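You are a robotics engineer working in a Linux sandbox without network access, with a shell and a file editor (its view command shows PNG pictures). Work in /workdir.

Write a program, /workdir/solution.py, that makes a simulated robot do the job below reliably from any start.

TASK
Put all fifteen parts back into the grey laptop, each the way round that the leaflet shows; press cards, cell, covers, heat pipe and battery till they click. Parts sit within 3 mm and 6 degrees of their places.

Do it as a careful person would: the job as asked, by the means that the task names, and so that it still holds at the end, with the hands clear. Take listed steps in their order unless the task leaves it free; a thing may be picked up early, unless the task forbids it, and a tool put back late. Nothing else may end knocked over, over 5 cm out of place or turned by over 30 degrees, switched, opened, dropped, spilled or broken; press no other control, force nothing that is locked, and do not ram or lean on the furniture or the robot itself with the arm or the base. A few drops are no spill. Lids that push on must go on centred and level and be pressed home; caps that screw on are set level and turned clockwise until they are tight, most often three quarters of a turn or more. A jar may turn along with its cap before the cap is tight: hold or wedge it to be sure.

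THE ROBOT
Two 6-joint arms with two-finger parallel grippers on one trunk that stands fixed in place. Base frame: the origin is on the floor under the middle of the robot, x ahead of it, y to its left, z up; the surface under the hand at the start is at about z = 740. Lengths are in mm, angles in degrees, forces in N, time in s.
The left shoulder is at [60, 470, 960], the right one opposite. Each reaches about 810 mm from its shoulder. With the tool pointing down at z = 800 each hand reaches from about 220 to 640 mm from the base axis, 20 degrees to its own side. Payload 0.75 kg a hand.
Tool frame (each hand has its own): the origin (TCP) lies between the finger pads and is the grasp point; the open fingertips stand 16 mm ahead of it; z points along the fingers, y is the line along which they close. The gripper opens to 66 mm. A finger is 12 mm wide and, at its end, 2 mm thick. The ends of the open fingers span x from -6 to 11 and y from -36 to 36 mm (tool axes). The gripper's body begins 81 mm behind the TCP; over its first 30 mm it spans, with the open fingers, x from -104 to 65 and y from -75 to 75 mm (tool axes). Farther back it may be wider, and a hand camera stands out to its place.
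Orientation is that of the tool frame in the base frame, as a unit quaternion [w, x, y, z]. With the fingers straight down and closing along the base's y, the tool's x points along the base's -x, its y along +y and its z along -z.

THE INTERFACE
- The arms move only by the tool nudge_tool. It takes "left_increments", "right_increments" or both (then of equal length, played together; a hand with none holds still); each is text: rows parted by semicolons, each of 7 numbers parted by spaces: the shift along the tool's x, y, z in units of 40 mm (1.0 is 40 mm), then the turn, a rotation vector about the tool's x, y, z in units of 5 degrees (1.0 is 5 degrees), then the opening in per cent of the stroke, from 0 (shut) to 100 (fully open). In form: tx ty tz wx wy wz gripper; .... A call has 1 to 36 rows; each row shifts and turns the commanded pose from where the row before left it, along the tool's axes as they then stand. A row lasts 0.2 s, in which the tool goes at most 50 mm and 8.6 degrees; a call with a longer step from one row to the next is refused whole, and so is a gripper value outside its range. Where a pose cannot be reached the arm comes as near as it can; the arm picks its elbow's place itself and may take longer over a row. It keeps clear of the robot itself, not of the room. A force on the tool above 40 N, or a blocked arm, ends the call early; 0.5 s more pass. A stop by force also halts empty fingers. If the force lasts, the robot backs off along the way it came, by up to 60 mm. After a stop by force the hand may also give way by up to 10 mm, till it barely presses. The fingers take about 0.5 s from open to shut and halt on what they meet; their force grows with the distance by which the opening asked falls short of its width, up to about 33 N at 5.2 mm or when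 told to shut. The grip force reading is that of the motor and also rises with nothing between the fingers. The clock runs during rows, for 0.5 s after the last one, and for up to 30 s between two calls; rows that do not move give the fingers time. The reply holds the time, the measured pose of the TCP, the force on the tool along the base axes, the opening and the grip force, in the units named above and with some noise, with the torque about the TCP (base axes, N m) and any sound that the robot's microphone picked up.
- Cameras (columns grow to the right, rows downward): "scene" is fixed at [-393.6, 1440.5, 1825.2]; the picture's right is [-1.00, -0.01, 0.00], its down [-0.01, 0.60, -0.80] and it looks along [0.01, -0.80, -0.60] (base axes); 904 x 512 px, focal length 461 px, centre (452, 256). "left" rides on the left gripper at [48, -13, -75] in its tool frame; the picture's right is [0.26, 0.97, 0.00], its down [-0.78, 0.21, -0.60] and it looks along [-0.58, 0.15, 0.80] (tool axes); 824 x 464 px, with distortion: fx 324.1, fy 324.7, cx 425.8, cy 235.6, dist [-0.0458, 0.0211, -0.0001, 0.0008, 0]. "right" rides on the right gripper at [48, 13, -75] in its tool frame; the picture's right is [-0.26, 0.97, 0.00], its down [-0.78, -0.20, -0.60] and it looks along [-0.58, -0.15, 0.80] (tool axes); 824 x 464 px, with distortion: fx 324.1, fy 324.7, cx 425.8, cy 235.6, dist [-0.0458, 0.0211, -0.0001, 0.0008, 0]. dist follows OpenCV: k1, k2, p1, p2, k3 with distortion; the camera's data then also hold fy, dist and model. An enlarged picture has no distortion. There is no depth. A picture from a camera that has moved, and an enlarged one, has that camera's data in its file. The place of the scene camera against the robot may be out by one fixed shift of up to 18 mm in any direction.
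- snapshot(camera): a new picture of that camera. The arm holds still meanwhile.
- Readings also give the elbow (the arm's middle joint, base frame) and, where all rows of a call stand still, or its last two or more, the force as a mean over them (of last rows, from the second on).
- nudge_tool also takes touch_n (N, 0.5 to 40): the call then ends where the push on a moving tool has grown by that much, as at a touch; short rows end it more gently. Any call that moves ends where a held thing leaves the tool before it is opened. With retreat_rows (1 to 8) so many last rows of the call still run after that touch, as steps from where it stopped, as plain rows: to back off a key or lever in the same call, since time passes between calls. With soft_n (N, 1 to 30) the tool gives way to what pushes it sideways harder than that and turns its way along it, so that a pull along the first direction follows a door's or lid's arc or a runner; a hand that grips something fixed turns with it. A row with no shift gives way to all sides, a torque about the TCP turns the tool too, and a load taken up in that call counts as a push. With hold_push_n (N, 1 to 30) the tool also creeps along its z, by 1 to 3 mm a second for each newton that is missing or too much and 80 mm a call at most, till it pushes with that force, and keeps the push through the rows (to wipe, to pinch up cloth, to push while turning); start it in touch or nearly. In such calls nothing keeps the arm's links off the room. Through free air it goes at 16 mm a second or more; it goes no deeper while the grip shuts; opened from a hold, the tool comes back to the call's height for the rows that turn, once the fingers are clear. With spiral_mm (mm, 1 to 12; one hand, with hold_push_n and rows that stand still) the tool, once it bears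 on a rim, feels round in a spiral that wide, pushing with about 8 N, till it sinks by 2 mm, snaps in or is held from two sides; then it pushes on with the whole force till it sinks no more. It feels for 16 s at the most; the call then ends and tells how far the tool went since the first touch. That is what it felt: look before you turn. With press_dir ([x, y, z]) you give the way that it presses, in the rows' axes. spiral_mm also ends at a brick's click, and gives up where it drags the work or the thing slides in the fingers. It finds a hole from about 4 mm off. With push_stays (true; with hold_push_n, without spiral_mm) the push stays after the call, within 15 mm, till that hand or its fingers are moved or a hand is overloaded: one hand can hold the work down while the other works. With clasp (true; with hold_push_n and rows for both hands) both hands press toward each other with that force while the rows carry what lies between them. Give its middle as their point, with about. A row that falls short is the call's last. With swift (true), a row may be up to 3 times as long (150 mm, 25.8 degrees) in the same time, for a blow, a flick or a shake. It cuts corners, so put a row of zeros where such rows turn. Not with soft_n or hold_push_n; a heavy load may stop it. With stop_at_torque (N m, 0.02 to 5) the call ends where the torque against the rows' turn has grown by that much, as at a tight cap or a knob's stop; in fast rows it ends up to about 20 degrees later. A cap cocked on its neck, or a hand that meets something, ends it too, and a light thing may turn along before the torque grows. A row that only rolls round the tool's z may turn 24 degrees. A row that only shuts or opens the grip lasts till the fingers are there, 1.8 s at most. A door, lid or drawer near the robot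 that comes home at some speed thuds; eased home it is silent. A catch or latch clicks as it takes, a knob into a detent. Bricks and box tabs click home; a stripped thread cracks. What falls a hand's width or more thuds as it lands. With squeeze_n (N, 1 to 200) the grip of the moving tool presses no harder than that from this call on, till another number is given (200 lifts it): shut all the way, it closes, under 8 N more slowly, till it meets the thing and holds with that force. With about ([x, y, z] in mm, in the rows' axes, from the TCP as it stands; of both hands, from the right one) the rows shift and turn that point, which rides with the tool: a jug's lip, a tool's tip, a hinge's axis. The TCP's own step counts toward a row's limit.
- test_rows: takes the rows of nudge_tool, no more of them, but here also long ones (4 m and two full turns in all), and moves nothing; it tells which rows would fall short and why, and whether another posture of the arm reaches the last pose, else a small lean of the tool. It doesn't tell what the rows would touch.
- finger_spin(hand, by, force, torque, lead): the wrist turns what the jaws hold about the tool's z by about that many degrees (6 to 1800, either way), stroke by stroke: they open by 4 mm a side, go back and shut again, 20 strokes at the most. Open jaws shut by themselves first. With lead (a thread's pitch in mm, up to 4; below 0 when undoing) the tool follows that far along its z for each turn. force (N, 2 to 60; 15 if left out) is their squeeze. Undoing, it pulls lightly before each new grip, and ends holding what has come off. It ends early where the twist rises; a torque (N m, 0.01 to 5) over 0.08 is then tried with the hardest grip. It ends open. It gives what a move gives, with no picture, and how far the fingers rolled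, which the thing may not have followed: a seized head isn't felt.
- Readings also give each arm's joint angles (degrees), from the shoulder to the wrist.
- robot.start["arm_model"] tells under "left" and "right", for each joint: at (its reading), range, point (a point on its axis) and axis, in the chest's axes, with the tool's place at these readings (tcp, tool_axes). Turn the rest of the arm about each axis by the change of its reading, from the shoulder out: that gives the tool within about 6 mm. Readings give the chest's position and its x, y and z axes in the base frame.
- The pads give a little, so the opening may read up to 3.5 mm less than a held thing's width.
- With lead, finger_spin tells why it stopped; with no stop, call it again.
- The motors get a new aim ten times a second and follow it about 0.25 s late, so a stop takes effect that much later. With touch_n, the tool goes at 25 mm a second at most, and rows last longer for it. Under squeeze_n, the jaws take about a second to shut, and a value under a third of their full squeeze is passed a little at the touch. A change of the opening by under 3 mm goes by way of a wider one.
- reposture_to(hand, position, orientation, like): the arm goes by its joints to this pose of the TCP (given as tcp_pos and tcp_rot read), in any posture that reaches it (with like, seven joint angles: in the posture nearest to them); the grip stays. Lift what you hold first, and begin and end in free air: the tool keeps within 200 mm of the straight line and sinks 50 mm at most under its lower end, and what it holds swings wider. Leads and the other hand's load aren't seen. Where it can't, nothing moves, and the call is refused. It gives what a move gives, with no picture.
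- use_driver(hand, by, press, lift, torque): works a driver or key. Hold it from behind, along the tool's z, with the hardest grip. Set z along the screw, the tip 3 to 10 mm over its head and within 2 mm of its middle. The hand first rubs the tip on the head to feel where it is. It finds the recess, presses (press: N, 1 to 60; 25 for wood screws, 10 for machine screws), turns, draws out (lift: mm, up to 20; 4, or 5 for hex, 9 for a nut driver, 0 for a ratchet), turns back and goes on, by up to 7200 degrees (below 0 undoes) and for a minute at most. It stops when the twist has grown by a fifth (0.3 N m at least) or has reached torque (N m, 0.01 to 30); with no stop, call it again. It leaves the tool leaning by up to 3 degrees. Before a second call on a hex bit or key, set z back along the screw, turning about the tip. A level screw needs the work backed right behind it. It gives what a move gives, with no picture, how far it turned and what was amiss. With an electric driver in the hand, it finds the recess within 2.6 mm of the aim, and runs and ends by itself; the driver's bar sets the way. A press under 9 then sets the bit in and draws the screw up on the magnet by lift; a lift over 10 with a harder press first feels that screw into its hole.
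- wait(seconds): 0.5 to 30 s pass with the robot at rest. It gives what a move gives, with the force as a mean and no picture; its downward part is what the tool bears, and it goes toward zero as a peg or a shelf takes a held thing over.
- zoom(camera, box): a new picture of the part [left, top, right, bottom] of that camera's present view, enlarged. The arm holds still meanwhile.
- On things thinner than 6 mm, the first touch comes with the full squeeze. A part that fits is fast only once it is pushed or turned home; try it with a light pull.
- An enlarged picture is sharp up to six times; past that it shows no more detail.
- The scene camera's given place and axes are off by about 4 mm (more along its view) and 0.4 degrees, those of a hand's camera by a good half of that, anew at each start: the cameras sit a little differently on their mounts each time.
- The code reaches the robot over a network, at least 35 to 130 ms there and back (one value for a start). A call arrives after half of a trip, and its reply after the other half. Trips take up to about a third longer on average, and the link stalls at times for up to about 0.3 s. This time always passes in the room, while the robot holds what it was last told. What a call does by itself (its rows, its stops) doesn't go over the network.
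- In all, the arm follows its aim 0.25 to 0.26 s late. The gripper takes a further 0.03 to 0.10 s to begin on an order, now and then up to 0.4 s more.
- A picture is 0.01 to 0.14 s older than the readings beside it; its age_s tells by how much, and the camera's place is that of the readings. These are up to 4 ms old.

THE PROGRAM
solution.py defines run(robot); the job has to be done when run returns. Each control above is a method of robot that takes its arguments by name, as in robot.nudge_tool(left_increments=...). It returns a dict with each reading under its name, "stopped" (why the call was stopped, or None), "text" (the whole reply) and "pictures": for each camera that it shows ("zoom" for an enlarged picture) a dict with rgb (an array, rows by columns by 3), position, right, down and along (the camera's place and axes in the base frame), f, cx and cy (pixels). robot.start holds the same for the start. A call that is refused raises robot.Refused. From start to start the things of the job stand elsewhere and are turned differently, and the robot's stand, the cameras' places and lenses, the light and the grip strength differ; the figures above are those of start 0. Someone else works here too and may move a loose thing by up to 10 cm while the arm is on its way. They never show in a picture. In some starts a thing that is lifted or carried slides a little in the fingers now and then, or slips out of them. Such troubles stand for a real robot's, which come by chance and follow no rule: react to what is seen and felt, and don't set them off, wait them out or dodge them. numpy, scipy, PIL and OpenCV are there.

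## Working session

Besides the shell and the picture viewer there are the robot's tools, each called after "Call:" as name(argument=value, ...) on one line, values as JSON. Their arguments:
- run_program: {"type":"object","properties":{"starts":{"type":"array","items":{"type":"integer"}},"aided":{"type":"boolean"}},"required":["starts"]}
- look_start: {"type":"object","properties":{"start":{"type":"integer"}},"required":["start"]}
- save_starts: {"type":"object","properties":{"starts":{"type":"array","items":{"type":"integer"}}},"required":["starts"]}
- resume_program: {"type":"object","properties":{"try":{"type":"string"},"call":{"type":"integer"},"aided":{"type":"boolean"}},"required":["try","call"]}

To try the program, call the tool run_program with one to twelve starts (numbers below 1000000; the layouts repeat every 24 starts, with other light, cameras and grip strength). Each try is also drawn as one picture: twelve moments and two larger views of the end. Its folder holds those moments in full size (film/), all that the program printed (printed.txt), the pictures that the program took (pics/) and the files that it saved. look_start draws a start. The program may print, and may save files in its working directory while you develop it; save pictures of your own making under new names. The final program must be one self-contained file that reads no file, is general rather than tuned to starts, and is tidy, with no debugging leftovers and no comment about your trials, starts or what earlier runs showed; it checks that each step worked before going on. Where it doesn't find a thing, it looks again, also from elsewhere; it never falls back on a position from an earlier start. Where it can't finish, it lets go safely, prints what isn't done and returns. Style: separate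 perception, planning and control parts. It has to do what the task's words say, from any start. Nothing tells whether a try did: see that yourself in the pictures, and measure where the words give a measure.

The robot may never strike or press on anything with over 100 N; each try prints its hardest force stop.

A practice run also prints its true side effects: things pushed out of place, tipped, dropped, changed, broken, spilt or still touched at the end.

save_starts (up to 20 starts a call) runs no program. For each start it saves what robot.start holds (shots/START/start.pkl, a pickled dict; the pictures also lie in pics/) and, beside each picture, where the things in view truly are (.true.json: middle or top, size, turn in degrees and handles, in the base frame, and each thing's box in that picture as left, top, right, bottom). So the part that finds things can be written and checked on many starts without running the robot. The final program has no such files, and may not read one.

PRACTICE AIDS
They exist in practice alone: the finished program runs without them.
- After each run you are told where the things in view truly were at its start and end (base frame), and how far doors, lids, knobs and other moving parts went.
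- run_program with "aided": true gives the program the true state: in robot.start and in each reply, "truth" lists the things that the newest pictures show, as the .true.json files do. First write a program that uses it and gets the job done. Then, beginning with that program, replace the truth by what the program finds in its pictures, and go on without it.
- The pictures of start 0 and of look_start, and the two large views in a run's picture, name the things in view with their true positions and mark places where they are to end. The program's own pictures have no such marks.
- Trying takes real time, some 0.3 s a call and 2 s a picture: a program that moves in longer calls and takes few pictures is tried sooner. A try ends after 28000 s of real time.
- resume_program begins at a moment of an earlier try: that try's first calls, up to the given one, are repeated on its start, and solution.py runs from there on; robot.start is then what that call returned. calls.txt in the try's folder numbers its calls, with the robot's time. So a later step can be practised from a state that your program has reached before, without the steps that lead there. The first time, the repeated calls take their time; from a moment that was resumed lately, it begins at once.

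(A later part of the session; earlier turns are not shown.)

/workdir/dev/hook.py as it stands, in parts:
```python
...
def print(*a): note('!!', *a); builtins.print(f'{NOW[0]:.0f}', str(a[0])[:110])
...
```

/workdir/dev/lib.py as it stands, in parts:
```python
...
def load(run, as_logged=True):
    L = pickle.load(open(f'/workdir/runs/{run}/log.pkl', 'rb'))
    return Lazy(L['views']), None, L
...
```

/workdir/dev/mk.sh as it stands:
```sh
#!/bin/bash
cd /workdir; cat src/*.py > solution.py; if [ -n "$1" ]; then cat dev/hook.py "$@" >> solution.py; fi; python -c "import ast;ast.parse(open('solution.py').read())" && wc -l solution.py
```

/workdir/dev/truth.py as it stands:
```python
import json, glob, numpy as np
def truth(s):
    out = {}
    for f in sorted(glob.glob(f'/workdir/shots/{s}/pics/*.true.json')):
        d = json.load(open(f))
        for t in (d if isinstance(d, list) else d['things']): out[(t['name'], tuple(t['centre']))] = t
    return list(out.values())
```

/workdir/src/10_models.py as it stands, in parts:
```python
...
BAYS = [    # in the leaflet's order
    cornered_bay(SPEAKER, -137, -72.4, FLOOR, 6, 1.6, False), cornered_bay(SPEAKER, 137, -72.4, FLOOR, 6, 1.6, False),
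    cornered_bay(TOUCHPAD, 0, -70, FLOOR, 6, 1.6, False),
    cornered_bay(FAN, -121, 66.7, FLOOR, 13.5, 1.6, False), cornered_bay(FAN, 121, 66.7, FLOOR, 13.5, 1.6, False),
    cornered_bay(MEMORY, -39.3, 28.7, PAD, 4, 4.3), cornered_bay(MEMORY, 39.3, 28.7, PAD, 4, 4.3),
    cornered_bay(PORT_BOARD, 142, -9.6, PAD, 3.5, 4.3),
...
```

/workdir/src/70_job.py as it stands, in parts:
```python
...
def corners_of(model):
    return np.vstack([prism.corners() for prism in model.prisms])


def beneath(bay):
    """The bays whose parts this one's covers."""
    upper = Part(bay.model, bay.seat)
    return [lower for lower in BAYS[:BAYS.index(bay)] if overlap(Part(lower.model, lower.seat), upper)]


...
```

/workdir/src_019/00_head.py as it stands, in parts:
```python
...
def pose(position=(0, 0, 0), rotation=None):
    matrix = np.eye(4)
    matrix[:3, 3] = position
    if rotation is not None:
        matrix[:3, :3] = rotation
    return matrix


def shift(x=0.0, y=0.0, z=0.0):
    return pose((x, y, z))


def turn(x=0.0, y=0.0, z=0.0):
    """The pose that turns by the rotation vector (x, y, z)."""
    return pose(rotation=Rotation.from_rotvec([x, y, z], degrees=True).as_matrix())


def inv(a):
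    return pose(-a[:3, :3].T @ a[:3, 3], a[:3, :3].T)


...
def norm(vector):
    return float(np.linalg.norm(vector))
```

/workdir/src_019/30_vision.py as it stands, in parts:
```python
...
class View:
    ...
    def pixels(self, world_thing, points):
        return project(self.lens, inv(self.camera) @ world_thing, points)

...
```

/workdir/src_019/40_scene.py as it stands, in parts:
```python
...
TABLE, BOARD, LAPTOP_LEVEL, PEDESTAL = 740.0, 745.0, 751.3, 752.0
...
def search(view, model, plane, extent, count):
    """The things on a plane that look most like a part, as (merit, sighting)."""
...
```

```bash
cd /workdir && cat src/30_vision.py; cat dev/lib.py; cat dev/disc.py
```

```text
# ---------------------------------------------------------------- perception: pictures and edges

FAINT = 7.0         # the step in brightness from which an edge counts
BLEACHED = 238.0    # the brightness from which a picture shows little more than white
# Where a fit starts from, as shares of its reach.
SCATTERED = np.vstack([np.zeros(6), 2 * qmc.Halton(6, seed=0).random(47) - 1]) * [1, 1, 0.5, 0.4, 0.4, 0.6]


def camera_pose(picture):
    axes = np.array([picture['right'], picture['down'], picture['along']]).T
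    return pose(picture['position'], Rotation.from_matrix(axes).as_matrix())


def lens_matrix(picture):
    f = picture['f']
    return np.array([[f, 0, picture['cx'] - 0.5], [0, picture.get('fy', f), picture['cy'] - 0.5], [0, 0, 1]])


def project(lens, camera_thing, points):
    rays = apply(camera_thing, points) @ lens.T
    return rays[..., :2] / np.maximum(rays[..., 2:], 2.0)


def sample(image, pixels, mode=cv2.INTER_LINEAR, beyond=0):
    return cv2.remap(image, np.ascontiguousarray(pixels, np.float32), None, mode, borderValue=beyond)


def paint(image, pixels, value):
    cv2.fillConvexPoly(image, cv2.convexHull((np.clip(pixels, -8000, 8000) * 16).astype(np.int32)), value, shift=4)


class View:
    """An undistorted picture from a hand's camera, with the state of the arm that took it."""

    def __init__(self, picture, arm, joints, gap):
        self.image, self.lens = np.asarray(picture['rgb'], np.float32), lens_matrix(picture)
        self.arm, self.joints, self.gap = arm, joints, gap
        self.locate()

    def locate(self):
        """Work out the camera's pose and what the fingers hide from the arm's present calibration."""
        self.tool = forward(self.arm.side, self.joints + self.arm.offsets)
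        self.camera = self.tool @ self.arm.mount
        hidden = np.zeros(self.image.shape[:2], np.uint8)
        for piece in finger_pieces(self.gap):
            paint(hidden, project(self.lens, inv(self.arm.mount), piece), 1)
        self.hidden = cv2.dilate(hidden, np.ones((7, 7)))

    def pixels(self, world_thing, points):
        return project(self.lens, inv(self.camera) @ world_thing, points)

    def labels(self, prisms, world_thing, covers=()):
        """Per pixel, the number of the prism seen there: -1 for none, -2 where something is in the way."""
        labels = np.full(self.hidden.shape, -1, np.int16)
        for k in np.argsort([prism.high for prism in prisms], kind='stable'):
            paint(labels, self.pixels(world_thing, prisms[k].corners()), int(k))
        for model, world_cover in covers:
            for prism in model.prisms:
                paint(labels, self.pixels(world_cover, prism.corners()), -2)
        labels[self.hidden > 0] = -2
        return labels


@dataclass
class Edges:
    """Points on the edges that a thing should show in a picture."""
    points: np.ndarray
    pixels: np.ndarray
    normals: np.ndarray
    contrasts: np.ndarray   # expected colour step from outside to inside; zero where it is unknown
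    insides: np.ndarray     # the colour that the picture shows inside
    lines: np.ndarray       # whether it is a thin line rather than a step
    lengths: np.ndarray


def expected_edges(view, prisms, world_thing, covers=()):
    labels = view.labels(prisms, world_thing, covers)
    eye = (inv(world_thing) @ view.camera)[:3, 3]
    spacing = 3 * abs(eye[2]) / view.lens[0, 0]
    colours = np.array([prism.colour for prism in prisms], float)
    rows = []
    for k, prism in enumerate(prisms):
        if prism.border is None:
            continue
        sides = np.roll(prism.outline, -1, 0) - prism.outline
        lengths = np.linalg.norm(sides, axis=1)
        counts = np.maximum(1, lengths // spacing).astype(int)
        side = np.repeat(np.arange(len(sides)), counts)
        share = (np.arange(len(side)) - (np.cumsum(counts) - counts)[side] + 0.5) / counts[side]
        start, along = prism.outline[side], sides[side] / lengths[side, None]
        flank = ((eye[:2] - start) * along[:, ::-1] * [1, -1]).sum(1) > 0
        height = np.where(flank & (colours[k].mean() < 135), prism.low, prism.high)
        rows.append(np.c_[start + share[:, None] * sides[side], height, along, np.zeros(len(side)),
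                          np.full(len(side), k), (lengths / counts)[side], flank & (height > prism.low + 0.5)])
    rows = np.vstack(rows)
    points, owner, rim = rows[:, :3], rows[:, 6].astype(int), rows[:, 8] > 0
    pixels = view.pixels(world_thing, points)
    along = view.pixels(world_thing, points + 0.1 * rows[:, 3:6]) - pixels
    normals = along[:, ::-1] * [-1, 1] / np.linalg.norm(along, axis=1, keepdims=True).clip(1e-9)
    across = pixels[:, None] + np.array([-1.5, 2, 5])[:, None] * normals[:, None]
    inner, outer, far = sample(labels, across, cv2.INTER_NEAREST, -2).T
    lines = np.array([prism.border == 'line' for prism in prisms])[owner]
    beside = np.where((rim & (outer == owner))[:, None], 0.6 * colours[owner], colours[outer.clip(0)])
    contrasts = np.where(lines[:, None], 100, np.where((outer >= 0)[:, None], colours[owner] - beside, 0))
    bleached = (sample(view.image, across[:, :2]).mean(2).min(1) > BLEACHED) & (np.abs(contrasts).max(1) < 60)
    distinct = (outer == -1) | ((np.abs(contrasts).max(1) > 12) & ~bleached)
    shown = (inner == owner) & (outer != -2) & (far != -2) & distinct
    for k in np.unique(owner[shown & (outer == -1)]):
        seen = view.image[::3, ::3][labels[::3, ::3] == k]
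        if len(seen) and likeness(seen := np.median(seen, axis=0), colours[k]) > 0.005:
            colours[k] = seen
    return Edges(*(values[shown] for values in (points, pixels, normals, contrasts, colours[owner], lines, rows[:, 7])))


def likeness(colours, others):
    """From 1 for equal colours down to 0; a change of hue counts for more than light and shade."""
    ratios = np.log((colours + 25) / (others + 25))
    shade = ratios.mean(-1, keepdims=True)
    return 1 / (1 + (shade[..., 0] / 0.5) ** 2 + ((ratios - shade) ** 2).sum(-1) / 0.14 ** 2) ** 2


def measure_edges(image, edges, reach):
    """The likeliest places of each edge within reach: how many pixels farther out, and how likely (0 to 1)."""
    steps = np.arange(-math.ceil(reach) - 3, math.ceil(reach) + 3.1, 0.5)
    line = edges.pixels[:, None] + steps[None, :, None] * edges.normals[:, None]
    aside = (edges.normals[:, ::-1] * [1, -1])[:, None]
    profile = sum(sample(image, line + s * aside) for s in (-1.5, -0.5, 0.5, 1.5)) / 4
    deep, inner, centre, outer, beyond = (profile[:, 5 + k:len(steps) - 5 + k] for k in (-5, -2, 0, 2, 5))
    slopes = np.where(edges.lines[:, None, None], centre - np.maximum(deep, beyond), inner - outer)
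    sizes = np.linalg.norm(edges.contrasts, axis=1, keepdims=True)
    strength = np.where(sizes > 0, np.einsum('nsc,nc->ns', slopes, edges.contrasts / sizes.clip(1e-6)),
                        np.linalg.norm(slopes, axis=2))
    before, middle, after = strength[:, :-2], strength[:, 1:-1], strength[:, 2:]
    peaks = (middle * ((middle >= before) & (middle > after))).clip(0)
    peaks *= np.where(sizes > 0, 1, likeness(deep[:, 1:-1], edges.insides[:, None]))
    row, best = np.arange(len(peaks))[:, None], np.argsort(-peaks)[:, :4]
    a, b, c, peaks = before[row, best], middle[row, best], after[row, best], peaks[row, best]
    offsets = steps[best + 6] + 0.25 * np.clip((a - c) / np.minimum(a - 2 * b + c, -1e-6), -1, 1)
    return offsets, np.clip(peaks / FAINT - 0.5, 0, 1) * np.sqrt(peaks / peaks[:, :1].clip(1e-6))


def align(image, lens, camera_thing, edges, reach, camera_guess, spread, starts=1):
    """The pose that best puts the edges on those in the image, held to the guess by its spread (mm, degrees).

    Also returns the share of the edges that the image bears out.
    """
    rays = apply(camera_thing, edges.points)
    slant = (edges.normals * (lens[:2, 2] - edges.pixels)).sum(1)
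    pull = np.c_[edges.normals * lens[0, 0], slant] / rays[:, 2:] @ camera_thing[:3, :3]
    slopes = np.c_[pull, np.radians(np.cross(edges.points, pull))]
    scale = lens[0, 0] / rays[:, 2]
    offsets, weights = measure_edges(image, edges, max(3.0, reach * np.median(scale)))
    back = inv(camera_thing) @ camera_guess
    home = np.r_[back[:3, 3], rotvec(back)]
    steps = SCATTERED[:starts] * np.minimum(2.5 * spread, 0.85 * reach / np.abs(slopes / scale[:, None]).max(0))
    for width in np.r_[np.geomspace(max(reach / 4, 0.4), 0.4, 5), 0.4]:
        tolerance = np.maximum(width * scale, 1.0)
        misses = offsets - (steps @ slopes.T)[..., None]
        shares = weights / (1 + np.square(np.square(misses / tolerance[:, None])))
        choice = shares.argmax(2)[..., None]
        share, target = (np.take_along_axis(values, choice, 2)[..., 0] for values in (shares, offsets[None]))
        weighted = slopes.T * (share * edges.lengths / 8 / (tolerance / 2.5) ** 2)[:, None]
        steps = np.linalg.solve(weighted @ slopes + np.diag(spread ** -2),
                                weighted @ target[..., None] + (home / spread ** 2)[:, None])[..., 0]
    supports = share @ edges.lengths / edges.lengths.sum()
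    best = np.argmax(supports - 0.004 * (((steps - home) / spread) ** 2).sum(1))
    return camera_thing @ shift(*steps[best, :3]) @ turn(*steps[best, 3:]), supports[best]


@dataclass
class Sighting:
    pose: np.ndarray
    support: float = 0.0    # the share of the expected edges that the picture shows
    length: float = 0.0     # the length of the expected edges


def fit(view, prisms, guess, spread, reach, covers=()):
    """Refine a thing's pose by its edges, which lie within reach (mm) of where the guess puts them."""
    camera_thing = camera_guess = inv(view.camera) @ guess
    for within, starts in ((reach, len(SCATTERED)), (max(reach / 2, 1.5), 12), (1.5, 1)):
        edges = expected_edges(view, prisms, view.camera @ camera_thing, covers)
        if len(edges.points) < 12:
            return Sighting(guess)
        camera_thing, support = align(view.image, view.lens, camera_thing, edges, within, camera_guess,
                                      np.array(spread, float), starts)
    return Sighting(view.camera @ camera_thing, support, edges.lengths.sum())


def colour_error(view, prisms, world_thing):
    """How far the colours seen on a thing are from its model's (0 is a match); only deep shade counts against it."""
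    labels = view.labels(prisms, world_thing)
    gains, squares, weights = np.geomspace(0.4, 1.6, 37), [], []
    for colour in {prism.colour for prism in prisms if np.ptp(prism.outline, axis=0).max() > 3}:
        seen = view.image[np.isin(labels, [k for k, prism in enumerate(prisms) if prism.colour == colour])]
        if len(seen) > 5:
            expected = np.minimum(np.outer(gains, np.add(colour, 25)), 250 + 25)
            squares.append((np.log((np.median(seen, axis=0) + 25) / expected) ** 2).mean(1))
            weights.append(len(seen) ** 0.5)
    if not weights:
        return 1.0
    return float(np.min(np.average(squares, axis=0, weights=weights) ** 0.5 + 0.2 * np.log(0.7 / gains).clip(0)))


# ---------------------------------------------------------------- perception: search

def edge_directions(image, blur, floor):
    """Per pixel, the edge's direction at twice its angle, as a complex number no longer than 1."""
    logs = np.log(image + 25)
    slopes = cv2.Sobel(logs, cv2.CV_32F, 1, 0, scale=1 / 8) + 1j * cv2.Sobel(logs, cv2.CV_32F, 0, 1, scale=1 / 8)
    doubled = (slopes ** 2).sum(2)
    sums = cv2.GaussianBlur(np.dstack([doubled.real, doubled.imag, (np.abs(slopes) ** 2).sum(2)]), (0, 0), blur)
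    return (sums[..., 0] + 1j * sums[..., 1]) / (sums[..., 2] + floor ** 2)


@functools.cache
def outline_of(model):
    """Points on a model's edges as seen from above, with their doubled directions, both as complex numbers."""
    cell = max(0.4, model.radius / 150)
    half = int(model.radius * 1.1 / cell) + 5
    image = np.full((2 * half + 1, 2 * half + 1, 3), 0 if model.prisms[0].colour[0] > 100 else 255, np.float32)
    for prism in sorted(model.prisms, key=lambda prism: prism.high):
        if np.ptp(prism.outline, axis=0).max() > 3:
            paint(image, prism.outline / cell + half, prism.colour)
    directions = edge_directions(image, 0.7, 0.03)
    rows, columns = np.nonzero(np.abs(directions) > 0.7)
    return ((columns - half) + 1j * (rows - half)) * cell, directions[rows, columns] / len(rows)


def candidates(view, model, plane, extent, swing, count):
    """Likely poses of a model that lies on a plane, within extent of its origin and swing of its turn."""
    cell = float(np.clip(max(model.radius / 30, max(extent) / 250), 0.9, 3.0))
    halves = [int((size + model.radius) / cell) + 3 for size in extent]
    fine = 2 if cell < 2 else 3
    xs, ys = [(np.arange(2 * half * fine) - (fine - 1) / 2) * cell / fine - half * cell for half in halves]
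    top = max(prism.high for prism in model.prisms) - 1
    pixels = view.pixels(plane, np.dstack([*np.meshgrid(xs, ys), np.full((len(ys), len(xs)), top)]))
    shown = cv2.erode(sample(1 - view.hidden, pixels, cv2.INTER_NEAREST), np.ones((2 * fine + 1, 2 * fine + 1)))
    field = (edge_directions(sample(view.image, pixels), 0.8 * fine, 0.035 / fine) * shown)[::fine, ::fine]
    shape = [scipy.fft.next_fast_len(n) for n in field.shape]
    spectrum = scipy.fft.fft2(field.astype(np.complex64), shape)
    points, directions = outline_of(model)
    step, margin = np.degrees(2.2 * cell / model.radius), int(model.radius / cell)
    swing = min(swing, model.period / 2)
    peaks = []
    for angle in np.linspace(-swing, swing, 1 + 2 * math.ceil(swing / step)):
        spin = np.exp(1j * np.radians(angle))
        template, turned = np.zeros(shape, np.complex64), points * spin / cell
        np.add.at(template, tuple(np.round([turned.imag, turned.real]).astype(int)), directions * spin ** 2)
        scores = scipy.fft.ifft2(spectrum * scipy.fft.fft2(template).conj()).real
        scores = scores[margin:field.shape[0] - margin, margin:field.shape[1] - margin]
        for _ in range(3):
            row, column = np.unravel_index(scores.argmax(), scores.shape)
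            peaks.append((scores[row, column], xs[(column + margin) * fine], ys[(row + margin) * fine], angle))
            scores[max(row - 8, 0):row + 9, max(column - 8, 0):column + 9] = -1
    chosen = []
    for score, x, y, angle in sorted(peaks, reverse=True):
        known = any(math.hypot(x - a, y - b) < 6 * cell and abs(wrap(angle - c, model.period or 1)) < 20
                    for a, b, c in chosen)
        if len(chosen) < count and score > 0.1 and not known:
            chosen.append((x, y, angle))
    return [plane @ shift(x, y) @ turn(z=angle) for x, y, angle in chosen]
import glob, pickle, sys, json, time
import os
for _f in sorted(glob.glob(os.environ.get('SRC', '/workdir/src') + '/*.py')): exec(compile(open(_f).read(), _f, 'exec'))
np.set_printoptions(suppress=True, precision=2, linewidth=220)
exec(open('/workdir/dev/truth.py').read())
def save(f, im): cv2.imwrite(f, np.ascontiguousarray(np.clip(im, 0, 255).astype('u1')[..., ::-1]))
def _m(p, R): return pose(p, Rotation.from_matrix(np.array(R).T).as_matrix())
CAM = {'left': _m([47.6, -13, -75], [[0.257, 0.966, 0], [-0.775, 0.206, -0.598], [-0.578, 0.153, 0.802]]), 'right': _m([47.6, 12.6, -74.8], [[-0.257, 0.966, 0], [-0.775, -0.206, -0.598], [-0.578, -0.153, 0.802]])}
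class FakeArm:
    def __init__(s, side, offsets=None, mount=None): s.side = side; s.offsets = np.zeros(6) if offsets is None else np.array(offsets); s.mount = CAM[side] if mount is None else mount
def draw(view, items, scale=1, gain=1):
    "items: (prisms, pose[, covers])"
    im = cv2.resize(np.clip(view.image * gain, 0, 255).astype('u1'), None, fx=scale, fy=scale, interpolation=cv2.INTER_CUBIC)
    for it in items:
        e = expected_edges(view, *it)
        if len(e.points) == 0: continue
        off, found = measure_edges(view.image, e, 3.0); found = ((abs(off) < 1.7) * found).max(1) > 0.5
        for p, f in zip((e.pixels + 0.5) * scale - 0.5, found): cv2.circle(im, tuple((p * 16).astype(int)), 12, (0, 255, 0) if f else (255, 0, 255), -1, cv2.LINE_AA, 4)
    return im
def montage(f, ims, cols, scale=1):
    ims = [cv2.resize(np.clip(i, 0, 255).astype('u1'), None, fx=scale, fy=scale, interpolation=cv2.INTER_AREA) for i in ims]
    h = max(i.shape[0] for i in ims); w = max(i.shape[1] for i in ims)
    M = np.zeros(((len(ims) + cols - 1) // cols * h, cols * w, 3), np.uint8)
    for k, im in enumerate(ims): M[k // cols * h:k // cols * h + im.shape[0], k % cols * w:k % cols * w + im.shape[1]] = im
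    save(f, M)
def text(im, s, y=16): cv2.putText(im, s, (3, y), 0, 0.55, (255, 255, 0), 2); return im
def make_view(l, k=0):
    a = FakeArm(l['side'], l['offsets'], l['mount']); a.given_mount = l['given']; K = l['lens']
    v = View(dict(rgb=cv2.imdecode(l['jpg'], 1), f=K[0, 0], cx=K[0, 2] + .5, cy=K[1, 2] + .5), a, l['joints'], l['gap']); v.tag = l['tag']; v.t = l['t']; v.number = k
    return v
class Lazy:
    def __init__(s, logs): s.logs = logs
    def __len__(s): return len(s.logs)
    def __getitem__(s, k): return make_view(s.logs[k], k)
def load(run, as_logged=True):
    L = pickle.load(open(f'/workdir/runs/{run}/log.pkl', 'rb'))
    return Lazy(L['views']), None, L
def calib(views, arms):
    for a in arms.values(): calibrate_mount(a, [v for v in views if v.arm is a and v.tag in ('sweep', 'first', 'calib')])
    for v in views: v.locate()
    S = []
    for v in views:
        if v.tag in ('first', 'calib'):
            C = candidates(v, LAPTOP, shift(520, 50, 750) @ turn(z=-90), (200, 200), 25, 3)
            s = max((fit(v, LAPTOP.prisms, c, (20, 20, 20, 5, 5, 5), 10) for c in C), key=lambda s: s.support)
            S.append((v, inv(v.camera) @ s.pose)); v.support = s.support; lap = s.pose
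    lap, miss = calibrate_joints(list(arms.values()), S, shift(*lap[:2, 3], 750) @ turn(z=yaw_of(lap)))
    for v in views: v.locate()
    return lap, miss, S
NAMES = {'laptop touchpad': TOUCHPAD, 'laptop speaker': SPEAKER, 'cooling fan': FAN, 'green memory module': MEMORY, 'black drive card': DRIVE, 'white wireless card': WIRELESS, 'clock cell': CELL, 'red port board': PORT_BOARD, 'copper heat pipe': HEAT_PIPE, 'blue heat spreader': SPREADER, 'perforated shield': SHIELD, 'slim battery': BATTERY}
def true_parts(s):
    return [(NAMES[t['name']], shift(t['centre'][0], t['centre'][1], t['centre'][2] - t['size'][2] / 2) @ turn(z=t['yaw']) @ shift(y=-7 if 'pipe' in t['name'] else 0), t) for t in truth(s % 24) if t['name'] in NAMES]
"disc.py run...: search merits on survey views against the truth"
exec(open('/workdir/dev/data.py').read())
from multiprocessing import Pool
cv2.setNumThreads(1)
def survey_views(run):
    L = pickle.load(open(f'/workdir/runs/{run}/log.pkl', 'rb')); st = L['states'][0]; out = []
    for k, l in enumerate(L['views']):
        if l['tag'] == '':
            a = st['arms'][l['side']]; out.append(make_view({**l, 'offsets': a['offsets'], 'mount': a['mount']}, k))
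    return out, st
def work(run):
    views, st = survey_views(run); T = true_parts(int(run.split('start')[1])); lines = [run]; t = time.time()
    for model in dict.fromkeys(b.model for b in BAYS):
        row = []
        for v in [v for v in views if (v.number in (5, 6, 11, 12)) != (model is HEAT_PIPE) and v.number < 13]:
            for value, s in search_view(v, model, 2 + 2 * sum(b.model is model for b in BAYS)):
                true = [p for p in T if p[0] is model and norm(p[1][:2, 3] - s.pose[:2, 3]) < 14]
                ok = true and (not model.period or abs(wrap(yaw_of(s.pose) - yaw_of(true[0][1]), model.period)) < 10)
                if s.length > 0.9 * sum(model.size[:2]) and (value > 0.45 or true): row.append((-value, f"{v.number}:{value:.2f}{'' if ok else '?' if true else 'X'}"))
        lines.append(f'  {model.name:14} ' + ' '.join(r[1] for r in sorted(row)))
    return '\n'.join(lines) + f'\n  {time.time() - t:.0f} s'
def search_view(view, model, count):
    eye, ahead = view.camera[:3, 3], view.camera[:3, :3] @ np.linalg.inv(view.lens) @ [412, 230, 1]
    middle = eye + ahead * (BOARD - eye[2]) / ahead[2]
    plane = shift(*middle[:2], BOARD + 2) @ turn(z=np.degrees(np.arctan2(view.camera[1, 0], view.camera[0, 0])))
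    return search(view, model, plane, norm(middle - eye) / view.lens[0, 0] * np.array([412, 260]), count)
if __name__ == '__main__':
    with Pool(2) as p: print('\n'.join(p.map(work, sys.argv[1:])))
```

```bash
cd /workdir && cat > /tmp/t1.py <<'EOF'
exec(open('/workdir/dev/lib.py').read())
from multiprocessing import Pool
cv2.setNumThreads(1)
def sv(view, model, z, count=4):
    eye, ahead = view.camera[:3, 3], view.camera[:3, :3] @ np.linalg.inv(view.lens) @ [412, 230, 1]
    middle = eye + ahead * (BOARD - eye[2]) / ahead[2]
    plane = shift(*middle[:2], z) @ turn(z=np.degrees(np.arctan2(view.camera[1, 0], view.camera[0, 0])))
    return search(view, model, plane, np.minimum(norm(middle - eye) / view.lens[0, 0] * np.array([412, 260]), 450), count)
def work(run):
    views, _, L = load(run); out = []; n = 0
    for k, l in enumerate(L['views']):
        if not l['seated'] or 'overlook' not in l['by'] or len(l['seated']) < 6: continue
        v = views[k]
        if v.camera[2, 3] < 1000: continue
        row = []
        for b, T in l['seated'].items():
            bay = BAYS[b]
            if any(bay in beneath(BAYS[u]) for u in l['seated']): continue
            P = l['laptop'] @ T; px = v.pixels(P, corners_of(bay.model))
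            if px.min() < 0 or px[:, 0].max() > v.image.shape[1] or px[:, 1].max() > v.image.shape[0]: continue
            r = []
            for z in (747, 754):
                f = [val for val, s in sv(v, bay.model, z) if norm(s.pose[:2, 3] - P[:2, 3]) < 12 and s.length > 0.9 * sum(bay.model.size[:2])]
                r.append(f'{max(f):.2f}' if f else '-')
            row.append(f"{bay.model.name[-6:]} {'/'.join(r)}")
        if row: out.append(f'{run} v{k} ' + ', '.join(row)); n += 1
        if n >= 2: break
    return '\n'.join(out)
if __name__ == '__main__':
    runs = sorted(os.path.basename(p) for p in glob.glob('/workdir/runs/01[789]_*') if os.path.exists(p + '/log.pkl'))
    with Pool(2) as p:
        for r in p.imap(work, runs):
            if r: print(r, flush=True)
EOF
export OMP_NUM_THREADS=1; timeout 550 python /tmp/t1.py 2>&1 | cut -c1-260
```

```text
017_start26 v109 peaker -/-, uchpad -/-, fan -/-, module 0.80/0.80, module 0.88/0.88
017_start28 v254 peaker 0.88/0.88
017_start28 v257 fan 0.92/0.92
017_start38 v83 peaker 0.84/0.85
017_start40 v214 s card 0.88/0.88, k cell 0.94/0.97, attery 0.68/0.68
017_start40 v215 peaker 0.85/0.85, k cell 0.97/0.99, reader 0.90/0.91
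017_start42 v123 uchpad 0.62/0.62, fan 0.87/0.87, module 0.90/0.90, module 0.89/0.89,  board -/-, s card 0.72/0.72
017_start47 v177 uchpad 0.76/0.76, fan 0.88/0.88, s card 0.86/0.86, k cell 0.97/0.98
017_start47 v203 fan 0.88/0.88, s card 0.92/0.90, k cell 0.95/0.96, shield 0.98/0.98, attery 0.77/0.77
018_start50 v92 peaker 0.81/0.82, fan 0.88/0.88
018_start55 v123 uchpad 0.70/0.69, fan 0.84/0.84, module -/-, module -/-, s card 0.83/0.83, k cell 0.90/0.94
018_start61 v91 peaker 0.86/0.86, uchpad 0.77/0.77, module -/-
019_start64 v133 peaker -/-, peaker 0.83/0.83, uchpad -/-, fan 0.90/0.90, s card 0.58/0.57, k cell -/-, shield 0.04/0.03, reader -/-
019_start64 v135 peaker 0.88/0.88, peaker 0.81/0.81, uchpad -/-, fan 0.89/0.89,  board 0.88/0.88, s card 0.91/0.91, k cell 0.93/0.97, shield 0.98/0.98, reader 0.86/0.86
019_start65 v147 peaker 0.85/0.85, k cell 0.97/0.98, reader -/-
```

```bash
cd /workdir && dev/mk.sh /dev/null && python -c "import ast;ast.parse(open('solution.py').read())"
```

```text
2058 solution.py
```

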